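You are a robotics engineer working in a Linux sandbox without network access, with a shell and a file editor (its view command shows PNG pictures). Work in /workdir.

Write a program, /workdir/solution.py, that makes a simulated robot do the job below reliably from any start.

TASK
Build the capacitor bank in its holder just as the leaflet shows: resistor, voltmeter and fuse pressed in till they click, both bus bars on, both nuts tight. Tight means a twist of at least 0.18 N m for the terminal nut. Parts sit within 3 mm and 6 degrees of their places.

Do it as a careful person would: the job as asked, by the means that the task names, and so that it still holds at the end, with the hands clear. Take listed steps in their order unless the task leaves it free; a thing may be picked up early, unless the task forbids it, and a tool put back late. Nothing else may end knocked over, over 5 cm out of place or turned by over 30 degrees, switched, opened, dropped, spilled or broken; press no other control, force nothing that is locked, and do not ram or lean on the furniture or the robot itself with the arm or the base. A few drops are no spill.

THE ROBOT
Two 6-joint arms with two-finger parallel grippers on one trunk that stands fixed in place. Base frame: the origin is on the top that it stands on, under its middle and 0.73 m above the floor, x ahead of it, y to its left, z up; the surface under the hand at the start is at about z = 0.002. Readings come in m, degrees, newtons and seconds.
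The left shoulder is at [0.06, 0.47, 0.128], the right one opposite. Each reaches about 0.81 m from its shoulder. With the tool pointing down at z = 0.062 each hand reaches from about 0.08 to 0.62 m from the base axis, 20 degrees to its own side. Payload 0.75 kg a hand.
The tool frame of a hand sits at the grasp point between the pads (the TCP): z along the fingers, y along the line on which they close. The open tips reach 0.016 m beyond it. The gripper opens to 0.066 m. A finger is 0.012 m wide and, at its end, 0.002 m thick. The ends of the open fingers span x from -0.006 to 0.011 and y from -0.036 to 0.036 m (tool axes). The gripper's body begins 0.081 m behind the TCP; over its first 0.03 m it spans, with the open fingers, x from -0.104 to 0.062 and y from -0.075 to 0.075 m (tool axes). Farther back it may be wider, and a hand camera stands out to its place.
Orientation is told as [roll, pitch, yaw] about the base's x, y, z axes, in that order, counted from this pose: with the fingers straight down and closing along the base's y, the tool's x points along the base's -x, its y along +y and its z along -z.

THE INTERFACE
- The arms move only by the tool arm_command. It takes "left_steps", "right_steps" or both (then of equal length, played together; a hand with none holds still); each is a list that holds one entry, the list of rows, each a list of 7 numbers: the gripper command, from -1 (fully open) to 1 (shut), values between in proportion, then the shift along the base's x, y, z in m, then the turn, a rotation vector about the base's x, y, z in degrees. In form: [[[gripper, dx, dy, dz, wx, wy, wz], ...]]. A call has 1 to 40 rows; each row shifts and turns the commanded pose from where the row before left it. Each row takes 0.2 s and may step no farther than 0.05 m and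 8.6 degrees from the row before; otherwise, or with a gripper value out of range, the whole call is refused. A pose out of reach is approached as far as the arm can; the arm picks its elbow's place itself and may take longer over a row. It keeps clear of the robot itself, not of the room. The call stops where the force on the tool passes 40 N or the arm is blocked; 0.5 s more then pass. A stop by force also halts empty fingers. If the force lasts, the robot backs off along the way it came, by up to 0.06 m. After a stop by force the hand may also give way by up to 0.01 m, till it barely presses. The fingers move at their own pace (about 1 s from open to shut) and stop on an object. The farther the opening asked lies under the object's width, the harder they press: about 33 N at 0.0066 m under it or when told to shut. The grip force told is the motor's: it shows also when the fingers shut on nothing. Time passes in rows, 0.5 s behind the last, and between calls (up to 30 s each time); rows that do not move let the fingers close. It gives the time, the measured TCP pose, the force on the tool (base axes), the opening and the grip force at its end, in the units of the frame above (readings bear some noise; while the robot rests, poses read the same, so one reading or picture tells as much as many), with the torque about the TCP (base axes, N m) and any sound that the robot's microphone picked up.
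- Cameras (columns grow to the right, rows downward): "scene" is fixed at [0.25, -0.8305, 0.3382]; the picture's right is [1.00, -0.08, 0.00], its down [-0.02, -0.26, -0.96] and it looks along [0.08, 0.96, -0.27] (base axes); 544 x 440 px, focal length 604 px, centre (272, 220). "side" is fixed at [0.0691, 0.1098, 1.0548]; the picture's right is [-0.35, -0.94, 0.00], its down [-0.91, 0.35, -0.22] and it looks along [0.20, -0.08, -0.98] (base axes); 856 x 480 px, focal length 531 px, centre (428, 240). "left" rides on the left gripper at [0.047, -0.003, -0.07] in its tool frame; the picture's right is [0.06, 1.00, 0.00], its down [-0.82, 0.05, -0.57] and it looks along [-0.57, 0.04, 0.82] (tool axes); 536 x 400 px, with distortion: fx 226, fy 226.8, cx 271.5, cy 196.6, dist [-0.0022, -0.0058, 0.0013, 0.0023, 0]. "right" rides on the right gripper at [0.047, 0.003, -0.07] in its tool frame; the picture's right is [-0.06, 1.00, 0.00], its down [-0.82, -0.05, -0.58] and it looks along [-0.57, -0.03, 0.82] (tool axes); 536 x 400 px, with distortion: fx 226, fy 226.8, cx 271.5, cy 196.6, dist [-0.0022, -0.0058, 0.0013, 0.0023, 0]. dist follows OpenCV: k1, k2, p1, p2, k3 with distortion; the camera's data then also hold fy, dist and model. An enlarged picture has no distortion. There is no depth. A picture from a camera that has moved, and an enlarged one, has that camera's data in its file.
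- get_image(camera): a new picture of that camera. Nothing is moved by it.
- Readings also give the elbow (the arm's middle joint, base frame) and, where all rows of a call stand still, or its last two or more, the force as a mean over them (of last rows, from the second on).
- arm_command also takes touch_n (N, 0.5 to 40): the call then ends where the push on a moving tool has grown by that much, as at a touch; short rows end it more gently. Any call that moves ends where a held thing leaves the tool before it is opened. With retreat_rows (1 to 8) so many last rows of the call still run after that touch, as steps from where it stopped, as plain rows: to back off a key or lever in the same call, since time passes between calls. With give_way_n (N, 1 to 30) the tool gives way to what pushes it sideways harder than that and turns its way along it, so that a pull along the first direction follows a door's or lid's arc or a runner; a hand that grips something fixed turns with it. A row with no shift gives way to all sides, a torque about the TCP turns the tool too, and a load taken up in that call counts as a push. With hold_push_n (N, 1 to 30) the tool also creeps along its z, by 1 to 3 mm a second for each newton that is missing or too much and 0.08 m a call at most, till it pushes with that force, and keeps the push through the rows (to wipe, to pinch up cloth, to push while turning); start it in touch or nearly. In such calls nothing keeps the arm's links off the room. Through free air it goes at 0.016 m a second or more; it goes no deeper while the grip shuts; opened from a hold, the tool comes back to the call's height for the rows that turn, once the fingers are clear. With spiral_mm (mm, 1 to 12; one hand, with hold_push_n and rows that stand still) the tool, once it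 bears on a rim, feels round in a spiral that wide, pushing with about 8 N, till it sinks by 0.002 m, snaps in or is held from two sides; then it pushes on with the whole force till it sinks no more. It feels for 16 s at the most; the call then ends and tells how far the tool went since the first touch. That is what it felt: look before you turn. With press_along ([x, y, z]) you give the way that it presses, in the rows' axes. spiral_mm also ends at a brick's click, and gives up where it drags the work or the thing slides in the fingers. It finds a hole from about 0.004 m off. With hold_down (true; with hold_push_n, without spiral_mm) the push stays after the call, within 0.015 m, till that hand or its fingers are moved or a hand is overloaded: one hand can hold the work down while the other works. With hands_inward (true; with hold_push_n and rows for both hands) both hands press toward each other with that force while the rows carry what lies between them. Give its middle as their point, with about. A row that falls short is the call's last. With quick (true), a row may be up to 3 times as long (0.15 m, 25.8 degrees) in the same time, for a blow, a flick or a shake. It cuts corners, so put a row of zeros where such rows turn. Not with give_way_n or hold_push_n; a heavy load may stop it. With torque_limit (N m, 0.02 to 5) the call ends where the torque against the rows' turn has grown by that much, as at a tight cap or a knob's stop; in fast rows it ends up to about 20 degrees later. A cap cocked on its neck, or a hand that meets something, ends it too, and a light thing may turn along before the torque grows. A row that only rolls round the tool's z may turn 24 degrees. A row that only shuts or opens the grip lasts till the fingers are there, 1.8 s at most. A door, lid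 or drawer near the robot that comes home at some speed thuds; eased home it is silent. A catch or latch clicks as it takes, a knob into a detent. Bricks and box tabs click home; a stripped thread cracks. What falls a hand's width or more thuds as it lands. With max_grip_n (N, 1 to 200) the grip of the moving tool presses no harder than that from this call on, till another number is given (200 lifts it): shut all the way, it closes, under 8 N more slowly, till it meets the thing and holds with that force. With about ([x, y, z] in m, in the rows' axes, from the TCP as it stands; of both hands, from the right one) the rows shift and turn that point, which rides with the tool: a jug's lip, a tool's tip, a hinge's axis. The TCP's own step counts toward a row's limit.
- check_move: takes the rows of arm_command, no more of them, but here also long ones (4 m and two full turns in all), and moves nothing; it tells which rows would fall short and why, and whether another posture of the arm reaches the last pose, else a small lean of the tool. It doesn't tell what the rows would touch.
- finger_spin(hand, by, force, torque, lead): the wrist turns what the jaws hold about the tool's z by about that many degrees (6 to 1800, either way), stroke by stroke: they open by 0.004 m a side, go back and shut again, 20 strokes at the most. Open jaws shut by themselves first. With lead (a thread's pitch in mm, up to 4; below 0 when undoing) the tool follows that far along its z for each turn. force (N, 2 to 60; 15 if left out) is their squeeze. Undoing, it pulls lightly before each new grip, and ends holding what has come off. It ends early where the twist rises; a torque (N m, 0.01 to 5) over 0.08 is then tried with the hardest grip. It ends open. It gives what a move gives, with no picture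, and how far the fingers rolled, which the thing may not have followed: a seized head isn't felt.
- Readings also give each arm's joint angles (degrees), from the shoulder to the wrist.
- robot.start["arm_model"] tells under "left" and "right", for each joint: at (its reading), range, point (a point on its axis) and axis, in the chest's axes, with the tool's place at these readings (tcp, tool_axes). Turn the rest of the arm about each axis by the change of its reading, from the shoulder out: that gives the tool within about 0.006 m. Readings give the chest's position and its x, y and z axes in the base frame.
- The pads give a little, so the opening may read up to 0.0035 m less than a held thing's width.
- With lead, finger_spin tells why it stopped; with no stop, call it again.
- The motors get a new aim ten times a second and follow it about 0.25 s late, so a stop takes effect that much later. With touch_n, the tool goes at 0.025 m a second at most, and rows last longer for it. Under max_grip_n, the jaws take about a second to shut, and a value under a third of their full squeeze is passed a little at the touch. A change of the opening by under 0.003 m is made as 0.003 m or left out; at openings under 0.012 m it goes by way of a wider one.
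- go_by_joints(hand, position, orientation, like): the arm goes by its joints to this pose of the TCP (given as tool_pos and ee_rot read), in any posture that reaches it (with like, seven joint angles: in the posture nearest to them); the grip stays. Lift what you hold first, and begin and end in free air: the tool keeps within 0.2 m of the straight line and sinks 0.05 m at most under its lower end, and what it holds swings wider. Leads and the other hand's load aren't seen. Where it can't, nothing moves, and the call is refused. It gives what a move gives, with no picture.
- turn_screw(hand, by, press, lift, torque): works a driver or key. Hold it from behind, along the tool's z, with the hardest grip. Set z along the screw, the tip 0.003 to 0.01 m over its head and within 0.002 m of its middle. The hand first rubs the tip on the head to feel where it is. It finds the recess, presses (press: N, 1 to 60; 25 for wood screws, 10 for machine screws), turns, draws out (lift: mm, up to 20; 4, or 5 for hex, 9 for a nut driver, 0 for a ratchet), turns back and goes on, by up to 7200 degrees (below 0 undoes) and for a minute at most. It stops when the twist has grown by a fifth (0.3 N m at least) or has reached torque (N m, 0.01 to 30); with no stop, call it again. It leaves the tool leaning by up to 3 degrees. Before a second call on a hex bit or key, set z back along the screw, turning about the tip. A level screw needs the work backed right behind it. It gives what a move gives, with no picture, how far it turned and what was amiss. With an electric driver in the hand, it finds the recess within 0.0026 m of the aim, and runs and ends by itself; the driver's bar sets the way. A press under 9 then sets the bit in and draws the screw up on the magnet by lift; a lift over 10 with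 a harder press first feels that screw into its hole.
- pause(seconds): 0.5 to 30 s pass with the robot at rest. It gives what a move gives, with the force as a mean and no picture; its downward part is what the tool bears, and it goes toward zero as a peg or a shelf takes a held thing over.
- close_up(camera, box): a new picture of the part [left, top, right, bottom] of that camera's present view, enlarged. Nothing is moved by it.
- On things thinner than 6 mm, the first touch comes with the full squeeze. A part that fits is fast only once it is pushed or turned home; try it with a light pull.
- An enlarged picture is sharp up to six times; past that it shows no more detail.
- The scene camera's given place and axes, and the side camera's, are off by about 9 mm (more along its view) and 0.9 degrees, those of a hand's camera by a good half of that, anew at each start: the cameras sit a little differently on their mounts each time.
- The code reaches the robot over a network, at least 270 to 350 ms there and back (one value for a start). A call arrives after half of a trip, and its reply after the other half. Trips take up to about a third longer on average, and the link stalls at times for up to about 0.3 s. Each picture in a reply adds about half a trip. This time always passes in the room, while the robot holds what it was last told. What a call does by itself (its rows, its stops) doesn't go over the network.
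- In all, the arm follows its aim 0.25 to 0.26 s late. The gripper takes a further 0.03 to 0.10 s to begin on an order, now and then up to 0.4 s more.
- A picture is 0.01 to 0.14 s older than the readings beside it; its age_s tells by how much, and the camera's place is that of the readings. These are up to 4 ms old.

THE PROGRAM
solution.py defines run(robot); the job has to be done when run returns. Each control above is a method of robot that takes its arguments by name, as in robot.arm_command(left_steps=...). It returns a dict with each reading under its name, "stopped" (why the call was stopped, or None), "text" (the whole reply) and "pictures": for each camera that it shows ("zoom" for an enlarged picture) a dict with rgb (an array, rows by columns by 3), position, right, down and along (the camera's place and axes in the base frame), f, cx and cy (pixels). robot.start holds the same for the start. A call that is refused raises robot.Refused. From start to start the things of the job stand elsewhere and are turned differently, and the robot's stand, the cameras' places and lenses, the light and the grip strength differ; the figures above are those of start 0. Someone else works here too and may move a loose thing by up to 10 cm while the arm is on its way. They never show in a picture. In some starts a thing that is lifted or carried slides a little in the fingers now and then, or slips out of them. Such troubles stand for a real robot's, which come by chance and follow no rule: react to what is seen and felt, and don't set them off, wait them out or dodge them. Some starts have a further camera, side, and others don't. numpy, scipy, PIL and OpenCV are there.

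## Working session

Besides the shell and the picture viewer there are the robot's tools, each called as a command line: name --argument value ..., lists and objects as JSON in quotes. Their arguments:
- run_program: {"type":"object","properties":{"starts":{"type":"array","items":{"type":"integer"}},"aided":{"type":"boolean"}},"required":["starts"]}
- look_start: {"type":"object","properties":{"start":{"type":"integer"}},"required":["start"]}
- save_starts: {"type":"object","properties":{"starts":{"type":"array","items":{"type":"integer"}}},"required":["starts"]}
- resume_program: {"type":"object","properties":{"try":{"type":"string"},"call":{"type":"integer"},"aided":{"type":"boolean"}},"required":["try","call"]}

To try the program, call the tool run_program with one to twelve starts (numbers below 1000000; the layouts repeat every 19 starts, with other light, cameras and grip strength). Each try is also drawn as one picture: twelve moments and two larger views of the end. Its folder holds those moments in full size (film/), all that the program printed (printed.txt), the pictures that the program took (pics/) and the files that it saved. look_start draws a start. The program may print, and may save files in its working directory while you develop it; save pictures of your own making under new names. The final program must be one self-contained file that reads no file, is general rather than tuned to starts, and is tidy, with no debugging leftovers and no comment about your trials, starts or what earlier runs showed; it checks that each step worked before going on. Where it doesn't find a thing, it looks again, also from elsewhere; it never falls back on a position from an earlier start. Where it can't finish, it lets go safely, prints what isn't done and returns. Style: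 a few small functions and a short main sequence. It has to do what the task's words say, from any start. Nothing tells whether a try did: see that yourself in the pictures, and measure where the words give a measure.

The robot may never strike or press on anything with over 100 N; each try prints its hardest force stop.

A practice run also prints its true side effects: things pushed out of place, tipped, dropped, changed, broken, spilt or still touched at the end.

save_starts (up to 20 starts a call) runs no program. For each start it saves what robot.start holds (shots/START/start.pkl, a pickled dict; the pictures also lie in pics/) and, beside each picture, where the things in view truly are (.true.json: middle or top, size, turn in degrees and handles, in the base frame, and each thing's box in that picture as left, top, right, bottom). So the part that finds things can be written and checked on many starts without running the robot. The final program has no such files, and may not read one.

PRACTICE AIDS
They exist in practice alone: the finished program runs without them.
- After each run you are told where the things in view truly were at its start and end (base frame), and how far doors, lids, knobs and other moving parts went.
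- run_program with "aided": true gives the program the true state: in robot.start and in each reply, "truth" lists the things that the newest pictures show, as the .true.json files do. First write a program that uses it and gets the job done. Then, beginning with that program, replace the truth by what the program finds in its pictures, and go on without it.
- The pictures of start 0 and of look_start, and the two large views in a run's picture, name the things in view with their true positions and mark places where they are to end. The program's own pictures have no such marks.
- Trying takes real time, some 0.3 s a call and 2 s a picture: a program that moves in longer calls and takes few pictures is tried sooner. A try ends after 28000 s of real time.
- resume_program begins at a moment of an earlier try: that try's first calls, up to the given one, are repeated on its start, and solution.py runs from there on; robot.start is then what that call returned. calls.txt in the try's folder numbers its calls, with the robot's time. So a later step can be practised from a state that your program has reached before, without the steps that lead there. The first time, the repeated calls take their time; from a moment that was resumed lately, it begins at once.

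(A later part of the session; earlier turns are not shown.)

run_program --starts '[140,141,142,143,144,145,146,147,148,149,150,151]' --aided true

```text
start 140: the program ran to its end; ended at 1596 s after 782 calls; force stops 0; side effects: none; picture: runs/028_start140/film.png
truly, at the start (base frame, m): can capacitor middle [0.432, 0.32, 0.037], turned 116.0 degrees; can capacitor middle [0.407, 0.419, 0.035], turned 160.0 degrees; can capacitor middle [0.199, 0.176, 0.037], turned 108.0 degrees; can capacitor middle [0.467, 0.208, 0.037], turned 101.0 degrees; red bus bar middle [0.176, -0.095, 0.015], turned 167.0 degrees; black bus bar middle [0.237, 0.334, 0.016], turned 131.0 degrees; terminal nut middle [0.462, 0.041, 0.011], turned 9.0 degrees; terminal nut middle [0.371, -0.145, 0.011], turned -17.0 degrees; voltmeter middle [0.323, -0.229, 0.014], turned -73.0 degrees; bleed resistor middle [0.42, -0.174, 0.01], turned -88.0 degrees; fuse cartridge middle [0.116, 0.095, 0.009], turned -137.0 degrees; leaflet middle [0.619, 0.06, 0.133], turned -90.0 degrees; thumb nut middle [0.405, -0.32, 0.011], turned -90.0 degrees; thrust collar middle [0.335, -0.32, 0.007], turned -90.0 degrees; brass spacer middle [0.265, -0.32, 0.015], turned -90.0 degrees; green stator coil middle [0.335, -0.385, 0.013], turned -40.0 degrees
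truly, at the end (base frame, m): can capacitor middle [0.371, 0.143, 0.047], turned -90.0 degrees; can capacitor middle [0.369, 0.033, 0.045], turned -90.0 degrees; can capacitor middle [0.337, 0.126, 0.042], turned 26.0 degrees; can capacitor middle [0.369, 0.087, 0.045], turned -91.0 degrees; red bus bar middle [0.176, -0.095, 0.015], turned 167.0 degrees; black bus bar middle [0.237, 0.334, 0.016], turned 131.0 degrees; terminal nut middle [0.462, 0.041, 0.011], turned 9.0 degrees; terminal nut middle [0.371, -0.145, 0.011], turned -17.0 degrees; voltmeter middle [0.314, 0.06, 0.022], turned -90.0 degrees; bleed resistor middle [0.314, 0.145, 0.021], turned -90.0 degrees; fuse cartridge middle [0.314, -0.025, 0.026], turned -45.0 degrees; white stator coil middle [0.335, -0.455, 0.013], turned 160.0 degrees; yellow stator coil middle [0.265, -0.455, 0.013], turned -90.0 degrees; white stator coil middle [0.405, -0.455, 0.013], turned 10.0 degrees; green stator coil middle [0.335, -0.385, 0.013], turned -40.0 degrees; clamp nut middle [0.306, 0.68, 0.074], turned -90.0 degrees
induced drop can
trying again: induced drop
induced drop can
trying again: induced drop
Stopped, as no can is found within reach. Not fitted: can, black bar, red bar, nut, nut

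start 141: the program ran to its end; ended at 855 s after 444 calls; force stops 0; side effects: none; picture: runs/028_start141/film.png
truly, at the start (base frame, m): can capacitor middle [0.456, 0.08, 0.037], turned 174.0 degrees; can capacitor middle [0.237, 0.186, 0.037], turned 55.0 degrees; can capacitor middle [0.414, 0.263, 0.037], turned 119.0 degrees; can capacitor middle [0.469, 0.189, 0.037], turned 0.0 degrees; red bus bar middle [0.155, -0.025, 0.014], turned -91.0 degrees; black bus bar middle [0.128, 0.243, 0.014], turned -95.0 degrees; terminal nut middle [0.216, -0.082, 0.011], turned 178.0 degrees; terminal nut middle [0.381, -0.268, 0.01], turned 114.0 degrees; voltmeter middle [0.481, -0.046, 0.014], turned -66.0 degrees; bleed resistor middle [0.215, 0.03, 0.01], turned 100.0 degrees; fuse cartridge middle [0.401, -0.158, 0.011], turned -106.0 degrees; thrust collar middle [0.335, -0.32, 0.007], turned -90.0 degrees; brass spacer middle [0.265, -0.32, 0.015], turned -90.0 degrees; thumb nut middle [0.405, -0.32, 0.011], turned -90.0 degrees; leaflet middle [0.625, 0.067, 0.133], turned -89.0 degrees; green stator coil middle [0.335, -0.385, 0.013], turned -40.0 degrees
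truly, at the end (base frame, m): can capacitor middle [0.369, 0.033, 0.045], turned -90.0 degrees; can capacitor middle [0.369, 0.141, 0.045], turned -90.0 degrees; can capacitor middle [0.369, -0.021, 0.045], turned -90.0 degrees; can capacitor middle [0.369, 0.087, 0.045], turned -90.0 degrees; red bus bar middle [0.155, -0.025, 0.014], turned -91.0 degrees; black bus bar middle [0.128, 0.243, 0.014], turned -95.0 degrees; terminal nut middle [0.216, -0.082, 0.011], turned 178.0 degrees; terminal nut middle [0.381, -0.268, 0.01], turned 114.0 degrees; voltmeter middle [0.314, 0.06, 0.022], turned -90.0 degrees; bleed resistor middle [0.314, 0.145, 0.022], turned -90.0 degrees; fuse cartridge middle [0.314, -0.025, 0.026], turned -36.0 degrees; white stator coil middle [0.335, -0.455, 0.013], turned 160.0 degrees; yellow stator coil middle [0.265, -0.455, 0.013], turned -90.0 degrees; green stator coil middle [0.335, -0.385, 0.013], turned -40.0 degrees; white stator coil middle [0.405, -0.455, 0.013], turned 10.0 degrees; green stator coil middle [0.265, -0.385, 0.013], turned 110.0 degrees
induced drop can
trying again: induced drop
induced drop can
trying again: induced drop
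trying again: the can is not where it was
Stopped, as the test ends here. Not fitted: black bar, red bar, nut, nut

start 142: the program ran to its end; ended at 1289 s after 604 calls; force stops 0; side effects: none; picture: runs/028_start142/film.png
truly, at the start (base frame, m): can capacitor middle [0.396, 0.24, 0.037], turned -13.0 degrees; can capacitor middle [0.146, 0.192, 0.035], turned -110.0 degrees; can capacitor middle [0.448, 0.143, 0.037], turned 87.0 degrees; can capacitor middle [0.232, 0.357, 0.037], turned 140.0 degrees; red bus bar middle [0.491, -0.311, 0.016], turned -3.0 degrees; black bus bar middle [0.289, 0.182, 0.016], turned 69.0 degrees; terminal nut middle [0.16, -0.161, 0.009], turned -167.0 degrees; terminal nut middle [0.452, -0.002, 0.011], turned -34.0 degrees; voltmeter middle [0.224, -0.289, 0.014], turned 157.0 degrees; bleed resistor middle [0.465, -0.162, 0.01], turned 16.0 degrees; fuse cartridge middle [0.475, -0.075, 0.011], turned 29.0 degrees; leaflet middle [0.624, -0.042, 0.133], turned -91.0 degrees; brass spacer middle [0.265, -0.42, 0.015], turned -90.0 degrees; thrust collar middle [0.335, -0.42, 0.007], turned -90.0 degrees; thumb nut middle [0.405, -0.42, 0.011], turned -90.0 degrees; green stator coil middle [0.335, -0.485, 0.013], turned -40.0 degrees
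truly, at the end (base frame, m): can capacitor middle [0.369, -0.121, 0.045], turned -90.0 degrees; can capacitor middle [0.369, -0.013, 0.045], turned -91.0 degrees; can capacitor middle [0.369, 0.041, 0.045], turned -90.0 degrees; can capacitor middle [0.368, -0.067, 0.045], turned -90.0 degrees; red bus bar middle [0.491, -0.311, 0.016], turned -3.0 degrees; black bus bar middle [0.277, 0.187, 0.016], turned 75.0 degrees; terminal nut middle [0.16, -0.161, 0.009], turned -167.0 degrees; terminal nut middle [0.452, -0.002, 0.011], turned -34.0 degrees; voltmeter middle [0.314, -0.04, 0.022], turned -90.0 degrees; bleed resistor middle [0.314, 0.045, 0.021], turned -90.0 degrees; fuse cartridge middle [0.315, -0.125, 0.026], turned -105.0 degrees; clamp nut middle [0.306, 0.58, 0.074], turned -90.0 degrees; clamp bridge middle [0.26, 0.58, 0.072], turned -90.0 degrees; green stator coil middle [0.335, -0.485, 0.013], turned -40.0 degrees; green stator coil middle [0.265, -0.485, 0.013], turned 110.0 degrees; burnt coil middle [0.26, 0.58, 0.035], turned -90.0 degrees
trying again: the fuse is not where it was
induced drop can
trying again: induced drop
induced drop can
trying again: induced drop
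trying again: the can is not where it was
trying again: the can is not where it was
Stopped, as the test ends here. Not fitted: black bar, red bar, nut, nut

start 143: the program ran to its end; ended at 1053 s after 564 calls; force stops 0; side effects: none; picture: runs/028_start143/film.png
truly, at the start (base frame, m): can capacitor middle [0.33, 0.267, 0.037], turned -60.0 degrees; can capacitor middle [0.117, 0.33, 0.035], turned 8.0 degrees; can capacitor middle [0.249, 0.198, 0.037], turned -117.0 degrees; can capacitor middle [0.132, 0.242, 0.035], turned 14.0 degrees; red bus bar middle [0.261, -0.026, 0.016], turned -87.0 degrees; black bus bar middle [0.161, -0.057, 0.014], turned 75.0 degrees; terminal nut middle [0.46, 0.125, 0.011], turned 131.0 degrees; terminal nut middle [0.357, -0.147, 0.011], turned 82.0 degrees; voltmeter middle [0.458, -0.093, 0.014], turned 130.0 degrees; bleed resistor middle [0.481, -0.221, 0.01], turned 34.0 degrees; fuse cartridge middle [0.267, -0.261, 0.011], turned -91.0 degrees; thrust collar middle [0.335, -0.32, 0.007], turned -90.0 degrees; thumb nut middle [0.405, -0.32, 0.011], turned -90.0 degrees; brass spacer middle [0.265, -0.32, 0.015], turned -90.0 degrees; leaflet middle [0.622, 0.09, 0.133], turned -92.0 degrees; green stator coil middle [0.335, -0.385, 0.013], turned -40.0 degrees
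truly, at the end (base frame, m): can capacitor middle [0.369, 0.141, 0.045], turned -90.0 degrees; can capacitor middle [0.369, -0.021, 0.045], turned -90.0 degrees; can capacitor middle [0.369, 0.033, 0.045], turned -90.0 degrees; can capacitor middle [0.369, 0.087, 0.045], turned -90.0 degrees; red bus bar middle [0.261, -0.026, 0.016], turned -87.0 degrees; black bus bar middle [0.161, -0.057, 0.014], turned 75.0 degrees; terminal nut middle [0.46, 0.125, 0.011], turned 131.0 degrees; terminal nut middle [0.357, -0.147, 0.011], turned 82.0 degrees; voltmeter middle [0.314, 0.06, 0.022], turned -90.0 degrees; bleed resistor middle [0.314, 0.145, 0.021], turned -90.0 degrees; fuse cartridge middle [0.314, -0.025, 0.026], turned -54.0 degrees; white stator coil middle [0.335, -0.455, 0.013], turned 160.0 degrees; yellow stator coil middle [0.265, -0.455, 0.013], turned -90.0 degrees; white stator coil middle [0.405, -0.455, 0.013], turned 10.0 degrees; green stator coil middle [0.335, -0.385, 0.013], turned -40.0 degrees; clamp nut middle [0.306, 0.68, 0.074], turned -90.0 degrees
induced drop can
trying again: induced drop
induced drop can
trying again: induced drop
Stopped, as the test ends here. Not fitted: black bar, red bar, nut, nut

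start 144: the program ran to its end; ended at 852 s after 472 calls; force stops 0; side effects: none; picture: runs/028_start144/film.png
truly, at the start (base frame, m): can capacitor middle [0.333, 0.255, 0.037], turned -84.0 degrees; can capacitor middle [0.443, 0.182, 0.037], turned 138.0 degrees; can capacitor middle [0.091, 0.095, 0.035], turned 114.0 degrees; can capacitor middle [0.367, 0.169, 0.037], turned -119.0 degrees; red bus bar middle [0.156, -0.083, 0.015], turned -113.0 degrees; black bus bar middle [0.256, 0.064, 0.016], turned 91.0 degrees; terminal nut middle [0.179, -0.271, 0.009], turned -5.0 degrees; terminal nut middle [0.448, -0.035, 0.011], turned 15.0 degrees; voltmeter middle [0.371, -0.252, 0.014], turned -126.0 degrees; bleed resistor middle [0.489, -0.29, 0.01], turned -91.0 degrees; fuse cartridge middle [0.247, -0.16, 0.011], turned 67.0 degrees; thumb nut middle [0.405, -0.42, 0.011], turned -90.0 degrees; thrust collar middle [0.335, -0.42, 0.007], turned -90.0 degrees; brass spacer middle [0.265, -0.42, 0.015], turned -90.0 degrees; green stator coil middle [0.335, -0.485, 0.013], turned -40.0 degrees; yellow stator coil middle [0.405, -0.485, 0.013], turned 60.0 degrees
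truly, at the end (base frame, m): can capacitor middle [0.369, -0.067, 0.045], turned -89.0 degrees; can capacitor middle [0.368, -0.013, 0.045], turned -89.0 degrees; can capacitor middle [0.369, -0.121, 0.045], turned -90.0 degrees; can capacitor middle [0.369, 0.041, 0.045], turned -90.0 degrees; red bus bar middle [0.156, -0.083, 0.015], turned -113.0 degrees; black bus bar middle [0.256, 0.064, 0.016], turned 91.0 degrees; terminal nut middle [0.179, -0.271, 0.009], turned -5.0 degrees; terminal nut middle [0.448, -0.035, 0.011], turned 15.0 degrees; voltmeter middle [0.314, -0.04, 0.022], turned -90.0 degrees; bleed resistor middle [0.314, 0.045, 0.021], turned -90.0 degrees; fuse cartridge middle [0.314, -0.125, 0.027], turned 44.0 degrees; green stator coil middle [0.335, -0.485, 0.013], turned -40.0 degrees; brass spacer middle [0.265, -0.42, 0.015], turned -90.0 degrees; green stator coil middle [0.265, -0.485, 0.013], turned 110.0 degrees; thrust collar middle [0.335, -0.42, 0.007], turned -90.0 degrees; yellow stator coil middle [0.405, -0.485, 0.013], turned 60.0 degrees
Stopped, as the test ends here. Not fitted: black bar, red bar, nut, nut

start 145: the program ran to its end; ended at 1074 s after 562 calls; force stops 0; side effects: none; picture: runs/028_start145/film.png
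truly, at the start (base frame, m): can capacitor middle [0.381, 0.359, 0.037], turned -160.0 degrees; can capacitor middle [0.454, 0.385, 0.037], turned 87.0 degrees; can capacitor middle [0.279, 0.402, 0.037], turned 5.0 degrees; can capacitor middle [0.261, 0.17, 0.037], turned 17.0 degrees; red bus bar middle [0.222, -0.146, 0.016], turned 99.0 degrees; black bus bar middle [0.118, 0.127, 0.014], turned 62.0 degrees; terminal nut middle [0.266, 0.076, 0.011], turned 8.0 degrees; terminal nut middle [0.461, -0.128, 0.011], turned -46.0 degrees; voltmeter middle [0.456, 0.068, 0.014], turned 99.0 degrees; bleed resistor middle [0.387, -0.233, 0.01], turned 29.0 degrees; fuse cartridge middle [0.34, -0.15, 0.011], turned 146.0 degrees; brass spacer middle [0.265, -0.32, 0.015], turned -90.0 degrees; thrust collar middle [0.335, -0.32, 0.007], turned -90.0 degrees; leaflet middle [0.623, 0.062, 0.133], turned -91.0 degrees; thumb nut middle [0.405, -0.32, 0.011], turned -90.0 degrees; green stator coil middle [0.265, -0.385, 0.013], turned 110.0 degrees
truly, at the end (base frame, m): can capacitor middle [0.369, 0.033, 0.045], turned -90.0 degrees; can capacitor middle [0.369, 0.087, 0.045], turned -90.0 degrees; can capacitor middle [0.369, 0.141, 0.045], turned -91.0 degrees; can capacitor middle [0.369, -0.021, 0.045], turned -91.0 degrees; red bus bar middle [0.222, -0.146, 0.016], turned 99.0 degrees; black bus bar middle [0.118, 0.127, 0.014], turned 62.0 degrees; terminal nut middle [0.266, 0.076, 0.011], turned 8.0 degrees; terminal nut middle [0.461, -0.128, 0.011], turned -46.0 degrees; voltmeter middle [0.314, 0.06, 0.022], turned -90.0 degrees; bleed resistor middle [0.314, 0.145, 0.021], turned -90.0 degrees; fuse cartridge middle [0.314, -0.025, 0.026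], turned -96.0 degrees; white stator coil middle [0.335, -0.455, 0.013], turned 160.0 degrees; yellow stator coil middle [0.265, -0.455, 0.013], turned -90.0 degrees; white stator coil middle [0.405, -0.455, 0.013], turned 10.0 degrees; green stator coil middle [0.335, -0.385, 0.013], turned -40.0 degrees; green stator coil middle [0.265, -0.385, 0.013], turned 110.0 degrees
induced drop can
trying again: induced drop
induced drop can
trying again: induced drop
trying again: the can does not go into its place
Stopped, as the test ends here. Not fitted: black bar, red bar, nut, nut

start 146: the program ran to its end; ended at 1049 s after 556 calls; force stops 0; side effects: none; picture: runs/028_start146/film.png
truly, at the start (base frame, m): can capacitor middle [0.329, 0.283, 0.037], turned 116.0 degrees; can capacitor middle [0.288, 0.357, 0.037], turned -16.0 degrees; can capacitor middle [0.413, 0.35, 0.037], turned 173.0 degrees; can capacitor middle [0.416, 0.274, 0.037], turned 92.0 degrees; red bus bar middle [0.257, -0.067, 0.016], turned -83.0 degrees; black bus bar middle [0.165, 0.226, 0.014], turned 98.0 degrees; terminal nut middle [0.142, 0.061, 0.009], turned -85.0 degrees; terminal nut middle [0.459, -0.197, 0.011], turned -97.0 degrees; voltmeter middle [0.098, -0.133, 0.012], turned -80.0 degrees; bleed resistor middle [0.196, 0.021, 0.009], turned 75.0 degrees; fuse cartridge middle [0.485, -0.09, 0.011], turned 141.0 degrees; leaflet middle [0.624, 0.038, 0.133], turned -91.0 degrees; thrust collar middle [0.335, -0.32, 0.007], turned -90.0 degrees; thumb nut middle [0.405, -0.32, 0.011], turned -90.0 degrees; brass spacer middle [0.265, -0.32, 0.015], turned -90.0 degrees; green stator coil middle [0.335, -0.385, 0.013], turned -40.0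 degrees
truly, at the end (base frame, m): can capacitor middle [0.369, -0.021, 0.045], turned -90.0 degrees; can capacitor middle [0.369, 0.033, 0.045], turned -90.0 degrees; can capacitor middle [0.369, 0.087, 0.045], turned -89.0 degrees; can capacitor middle [0.369, 0.141, 0.045], turned -93.0 degrees; red bus bar middle [0.257, -0.067, 0.016], turned -83.0 degrees; black bus bar middle [0.165, 0.226, 0.014], turned 98.0 degrees; terminal nut middle [0.142, 0.061, 0.009], turned -85.0 degrees; terminal nut middle [0.459, -0.197, 0.011], turned -97.0 degrees; voltmeter middle [0.314, 0.06, 0.022], turned -90.0 degrees; bleed resistor middle [0.314, 0.145, 0.021], turned -90.0 degrees; fuse cartridge middle [0.314, -0.025, 0.026], turned -57.0 degrees; white stator coil middle [0.335, -0.455, 0.013], turned 160.0 degrees; yellow stator coil middle [0.265, -0.455, 0.013], turned -90.0 degrees; white stator coil middle [0.405, -0.455, 0.013], turned 10.0 degrees; green stator coil middle [0.335, -0.385, 0.013], turned -40.0 degrees; clamp nut middle [0.306, 0.68, 0.074], turned -90.0 degrees
induced drop can
trying again: induced drop
induced drop can
trying again: induced drop
trying again: the left hand was stopped on its way
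trying again: the left hand was stopped on its way
Stopped, as the test ends here. Not fitted: black bar, red bar, nut, nut

start 147: the program ran to its end; ended at 1109 s after 549 calls; force stops 0; side effects: none; picture: runs/028_start147/film.png
truly, at the start (base frame, m): can capacitor middle [0.165, 0.368, 0.035], turned 22.0 degrees; can capacitor middle [0.181, 0.153, 0.035], turned -69.0 degrees; can capacitor middle [0.446, 0.265, 0.037], turned -70.0 degrees; can capacitor middle [0.333, 0.372, 0.037], turned -99.0 degrees; red bus bar middle [0.224, -0.069, 0.016], turned -100.0 degrees; black bus bar middle [0.255, 0.216, 0.016], turned 80.0 degrees; terminal nut middle [0.432, -0.174, 0.011], turned -61.0 degrees; terminal nut middle [0.464, -0.048, 0.011], turned 144.0 degrees; voltmeter middle [0.488, -0.177, 0.014], turned -86.0 degrees; bleed resistor middle [0.47, 0.106, 0.01], turned 58.0 degrees; fuse cartridge middle [0.087, -0.051, 0.009], turned 163.0 degrees; thrust collar middle [0.335, -0.32, 0.007], turned -90.0 degrees; brass spacer middle [0.265, -0.32, 0.015], turned -90.0 degrees; thumb nut middle [0.405, -0.32, 0.011], turned -90.0 degrees; green stator coil middle [0.335, -0.385, 0.013], turned -40.0 degrees; green stator coil middle [0.265, -0.385, 0.013], turned 110.0 degrees
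truly, at the end (base frame, m): can capacitor middle [0.369, 0.033, 0.045], turned -91.0 degrees; can capacitor middle [0.369, -0.021, 0.045], turned -90.0 degrees; can capacitor middle [0.369, 0.087, 0.045], turned -90.0 degrees; can capacitor middle [0.369, 0.141, 0.045], turned -90.0 degrees; red bus bar middle [0.224, -0.069, 0.016], turned -100.0 degrees; black bus bar middle [0.255, 0.216, 0.016], turned 80.0 degrees; terminal nut middle [0.45, -0.184, 0.011], turned -59.0 degrees; terminal nut middle [0.464, -0.048, 0.011], turned 144.0 degrees; voltmeter middle [0.314, 0.06, 0.022], turned -90.0 degrees; bleed resistor middle [0.314, 0.145, 0.022], turned -90.0 degrees; fuse cartridge middle [0.314, -0.025, 0.026], turned -71.0 degrees; white stator coil middle [0.335, -0.455, 0.013], turned 160.0 degrees; yellow stator coil middle [0.265, -0.455, 0.013], turned -90.0 degrees; white stator coil middle [0.405, -0.455, 0.013], turned 10.0 degrees; green stator coil middle [0.335, -0.385, 0.013], turned -40.0 degrees; clamp nut middle [0.306, 0.68, 0.074], turned -90.0 degrees
induced drop can
trying again: induced drop
induced drop can
trying again: induced drop
Stopped, as the test ends here. Not fitted: black bar, red bar, nut, nut

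start 148: the program ran to its end; ended at 1136 s after 552 calls; force stops 0; side effects: none; picture: runs/028_start148/film.png
truly, at the start (base frame, m): can capacitor middle [0.473, -0.173, 0.037], turned -63.0 degrees; can capacitor middle [0.239, 0.136, 0.037], turned 46.0 degrees; can capacitor middle [0.466, 0.152, 0.037], turned 61.0 degrees; can capacitor middle [0.557, 0.294, 0.035], turned 8.0 degrees; red bus bar middle [0.151, -0.236, 0.015], turned -152.0 degrees; black bus bar middle [0.235, 0.341, 0.016], turned 169.0 degrees; terminal nut middle [0.202, -0.355, 0.01], turned -43.0 degrees; terminal nut middle [0.376, -0.275, 0.011], turned -15.0 degrees; voltmeter middle [0.469, 0.06, 0.014], turned -60.0 degrees; bleed resistor middle [0.384, -0.229, 0.01], turned -3.0 degrees; fuse cartridge middle [0.265, 0.053, 0.011], turned -102.0 degrees; leaflet middle [0.627, -0.025, 0.133], turned -90.0 degrees; brass spacer middle [0.265, -0.42, 0.015], turned -90.0 degrees; thrust collar middle [0.335, -0.42, 0.007], turned -90.0 degrees; thumb nut middle [0.405, -0.42, 0.011], turned -90.0 degrees; green stator coil middle [0.265, -0.485, 0.013], turned 110.0 degrees
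truly, at the end (base frame, m): can capacitor middle [0.369, -0.121, 0.045], turned -89.0 degrees; can capacitor middle [0.369, 0.041, 0.045], turned -90.0 degrees; can capacitor middle [0.369, -0.067, 0.045], turned -90.0 degrees; can capacitor middle [0.368, -0.013, 0.045], turned -89.0 degrees; red bus bar middle [0.151, -0.236, 0.015], turned -152.0 degrees; black bus bar middle [0.235, 0.341, 0.016], turned 169.0 degrees; terminal nut middle [0.202, -0.355, 0.01], turned -43.0 degrees; terminal nut middle [0.376, -0.275, 0.011], turned -15.0 degrees; voltmeter middle [0.314, -0.04, 0.022], turned -90.0 degrees; bleed resistor middle [0.314, 0.045, 0.021], turned -90.0 degrees; fuse cartridge middle [0.314, -0.125, 0.026], turned 90.0 degrees; clamp nut middle [0.306, 0.58, 0.074], turned -90.0 degrees; clamp bridge middle [0.26, 0.58, 0.072], turned -90.0 degrees; clamp nut middle [0.214, 0.58, 0.074], turned -90.0 degrees; green stator coil middle [0.335, -0.485, 0.013], turned -40.0 degrees; green stator coil middle [0.265, -0.485, 0.013], turned 110.0 degrees
induced drop can
trying again: induced drop
induced drop can
trying again: induced drop
Stopped, as the test ends here. Not fitted: black bar, red bar, nut, nut

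start 149: the program ran to its end; ended at 1212 s after 599 calls; force stops 0; side effects: none; picture: runs/028_start149/film.png
truly, at the start (base frame, m): can capacitor middle [0.08, 0.129, 0.035], turned 15.0 degrees; can capacitor middle [0.416, 0.304, 0.037], turned 115.0 degrees; can capacitor middle [0.222, 0.372, 0.037], turned 95.0 degrees; can capacitor middle [0.456, 0.424, 0.035], turned -91.0 degrees; red bus bar middle [0.098, -0.1, 0.014], turned 104.0 degrees; black bus bar middle [0.251, 0.212, 0.016], turned 66.0 degrees; terminal nut middle [0.302, -0.164, 0.011], turned -32.0 degrees; terminal nut middle [0.412, -0.229, 0.011], turned 65.0 degrees; voltmeter middle [0.442, 0.01, 0.014], turned 29.0 degrees; bleed resistor middle [0.163, 0.057, 0.008], turned -152.0 degrees; fuse cartridge middle [0.558, -0.251, 0.009], turned 164.0 degrees; brass spacer middle [0.265, -0.32, 0.015], turned -90.0 degrees; thrust collar middle [0.335, -0.32, 0.007], turned -90.0 degrees; thumb nut middle [0.405, -0.32, 0.011], turned -90.0 degrees; leaflet middle [0.619, 0.045, 0.133], turned -89.0 degrees; green stator coil middle [0.335, -0.385, 0.013], turned -40.0 degrees
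truly, at the end (base frame, m): can capacitor middle [0.369, -0.021, 0.045], turned -90.0 degrees; can capacitor middle [0.369, 0.087, 0.045], turned -90.0 degrees; can capacitor middle [0.369, 0.033, 0.045], turned -90.0 degrees; can capacitor middle [0.369, 0.141, 0.045], turned -90.0 degrees; red bus bar middle [0.098, -0.1, 0.014], turned 104.0 degrees; black bus bar middle [0.251, 0.212, 0.016], turned 66.0 degrees; terminal nut middle [0.302, -0.164, 0.011], turned -32.0 degrees; terminal nut middle [0.412, -0.229, 0.011], turned 65.0 degrees; voltmeter middle [0.314, 0.06, 0.022], turned -90.0 degrees; bleed resistor middle [0.314, 0.145, 0.022], turned -90.0 degrees; fuse cartridge middle [0.314, -0.025, 0.026], turned -77.0 degrees; white stator coil middle [0.335, -0.455, 0.013], turned 160.0 degrees; yellow stator coil middle [0.265, -0.455, 0.013], turned -90.0 degrees; green stator coil middle [0.335, -0.385, 0.013], turned -40.0 degrees; white stator coil middle [0.405, -0.455, 0.013], turned 10.0 degrees; green stator coil middle [0.265, -0.385, 0.013], turned 110.0 degrees
induced drop can
trying again: induced drop
induced drop can
trying again: induced drop
Stopped, as the test ends here. Not fitted: black bar, red bar, nut, nut

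start 150: the program ran to its end; ended at 941 s after 509 calls; force stops 0; side effects: none; picture: runs/028_start150/film.png
truly, at the start (base frame, m): can capacitor middle [0.317, 0.44, 0.037], turned 30.0 degrees; can capacitor middle [0.461, 0.229, 0.037], turned 137.0 degrees; can capacitor middle [0.343, 0.325, 0.037], turned -104.0 degrees; can capacitor middle [0.435, 0.324, 0.037], turned -128.0 degrees; red bus bar middle [0.27, -0.095, 0.016], turned -78.0 degrees; black bus bar middle [0.208, 0.188, 0.016], turned 118.0 degrees; terminal nut middle [0.183, -0.122, 0.009], turned 87.0 degrees; terminal nut middle [0.467, -0.104, 0.011], turned -1.0 degrees; voltmeter middle [0.388, -0.253, 0.014], turned 12.0 degrees; bleed resistor middle [0.47, 0.083, 0.01], turned -152.0 degrees; fuse cartridge middle [0.449, -0.058, 0.011], turned 146.0 degrees; thrust collar middle [0.335, -0.32, 0.007], turned -90.0 degrees; brass spacer middle [0.265, -0.32, 0.015], turned -90.0 degrees; thumb nut middle [0.405, -0.32, 0.011], turned -90.0 degrees; leaflet middle [0.619, 0.021, 0.133], turned -90.0 degrees; green stator coil middle [0.335, -0.385, 0.013], turned -40.0 degrees
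truly, at the end (base frame, m): can capacitor middle [0.369, -0.021, 0.045], turned -89.0 degrees; can capacitor middle [0.369, 0.087, 0.045], turned -90.0 degrees; can capacitor middle [0.369, 0.033, 0.045], turned -89.0 degrees; can capacitor middle [0.368, 0.141, 0.045], turned -89.0 degrees; red bus bar middle [0.27, -0.095, 0.016], turned -78.0 degrees; black bus bar middle [0.208, 0.188, 0.016], turned 118.0 degrees; terminal nut middle [0.183, -0.122, 0.009], turned 87.0 degrees; terminal nut middle [0.467, -0.104, 0.011], turned -1.0 degrees; voltmeter middle [0.314, 0.06, 0.022], turned -90.0 degrees; bleed resistor middle [0.314, 0.145, 0.021], turned -90.0 degrees; fuse cartridge middle [0.314, -0.025, 0.026], turned 35.0 degrees; white stator coil middle [0.335, -0.455, 0.013], turned 160.0 degrees; yellow stator coil middle [0.265, -0.455, 0.013], turned -90.0 degrees; green stator coil middle [0.335, -0.385, 0.013], turned -40.0 degrees; white stator coil middle [0.405, -0.455, 0.013], turned 10.0 degrees; green stator coil middle [0.265, -0.385, 0.013], turned 110.0 degrees
trying again: something is in the hand's way
induced drop can
trying again: induced drop
Stopped, as the test ends here. Not fitted: black bar, red bar, nut, nut

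start 151: the program ran to its end; ended at 984 s after 529 calls; force stops 0; side effects: none; picture: runs/028_start151/film.png
truly, at the start (base frame, m): can capacitor middle [0.357, 0.256, 0.037], turned -173.0 degrees; can capacitor middle [0.466, 0.194, 0.037], turned 4.0 degrees; can capacitor middle [0.104, 0.078, 0.035], turned 168.0 degrees; can capacitor middle [0.17, 0.288, 0.036], turned -164.0 degrees; red bus bar middle [0.177, -0.069, 0.014], turned -96.0 degrees; black bus bar middle [0.257, 0.01, 0.016], turned 90.0 degrees; terminal nut middle [0.459, -0.125, 0.011], turned -35.0 degrees; terminal nut middle [0.462, -0.188, 0.011], turned 148.0 degrees; voltmeter middle [0.237, -0.207, 0.014], turned 105.0 degrees; bleed resistor middle [0.443, -0.277, 0.01], turned 57.0 degrees; fuse cartridge middle [0.387, -0.354, 0.011], turned 69.0 degrees; leaflet middle [0.611, -0.041, 0.133], turned -89.0 degrees; brass spacer middle [0.265, -0.42, 0.015], turned -90.0 degrees; thrust collar middle [0.335, -0.42, 0.007], turned -90.0 degrees; thumb nut middle [0.405, -0.42, 0.011], turned -90.0 degrees; green stator coil middle [0.335, -0.485, 0.013], turned -40.0 degrees
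truly, at the end (base frame, m): can capacitor middle [0.369, 0.041, 0.045], turned -90.0 degrees; can capacitor middle [0.369, -0.013, 0.045], turned -88.0 degrees; can capacitor middle [0.369, -0.121, 0.045], turned -90.0 degrees; can capacitor middle [0.369, -0.067, 0.045], turned -91.0 degrees; red bus bar middle [0.177, -0.069, 0.014], turned -96.0 degrees; black bus bar middle [0.257, 0.01, 0.016], turned 90.0 degrees; terminal nut middle [0.459, -0.125, 0.011], turned -35.0 degrees; terminal nut middle [0.462, -0.188, 0.011], turned 148.0 degrees; voltmeter middle [0.314, -0.04, 0.022], turned -90.0 degrees; bleed resistor middle [0.314, 0.045, 0.022], turned -90.0 degrees; fuse cartridge middle [0.314, -0.125, 0.026], turned -75.0 degrees; green stator coil middle [0.335, -0.485, 0.013], turned -40.0 degrees; green stator coil middle [0.265, -0.485, 0.013], turned 110.0 degrees; brass spacer middle [0.265, -0.42, 0.015], turned -90.0 degrees; thrust collar middle [0.335, -0.42, 0.007], turned -90.0 degrees; yellow stator coil middle [0.405, -0.485, 0.013], turned 60.0 degrees
induced drop can
trying again: induced drop
induced drop can
trying again: induced drop
Stopped, as the test ends here. Not fitted: black bar, red bar, nut, nut
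```

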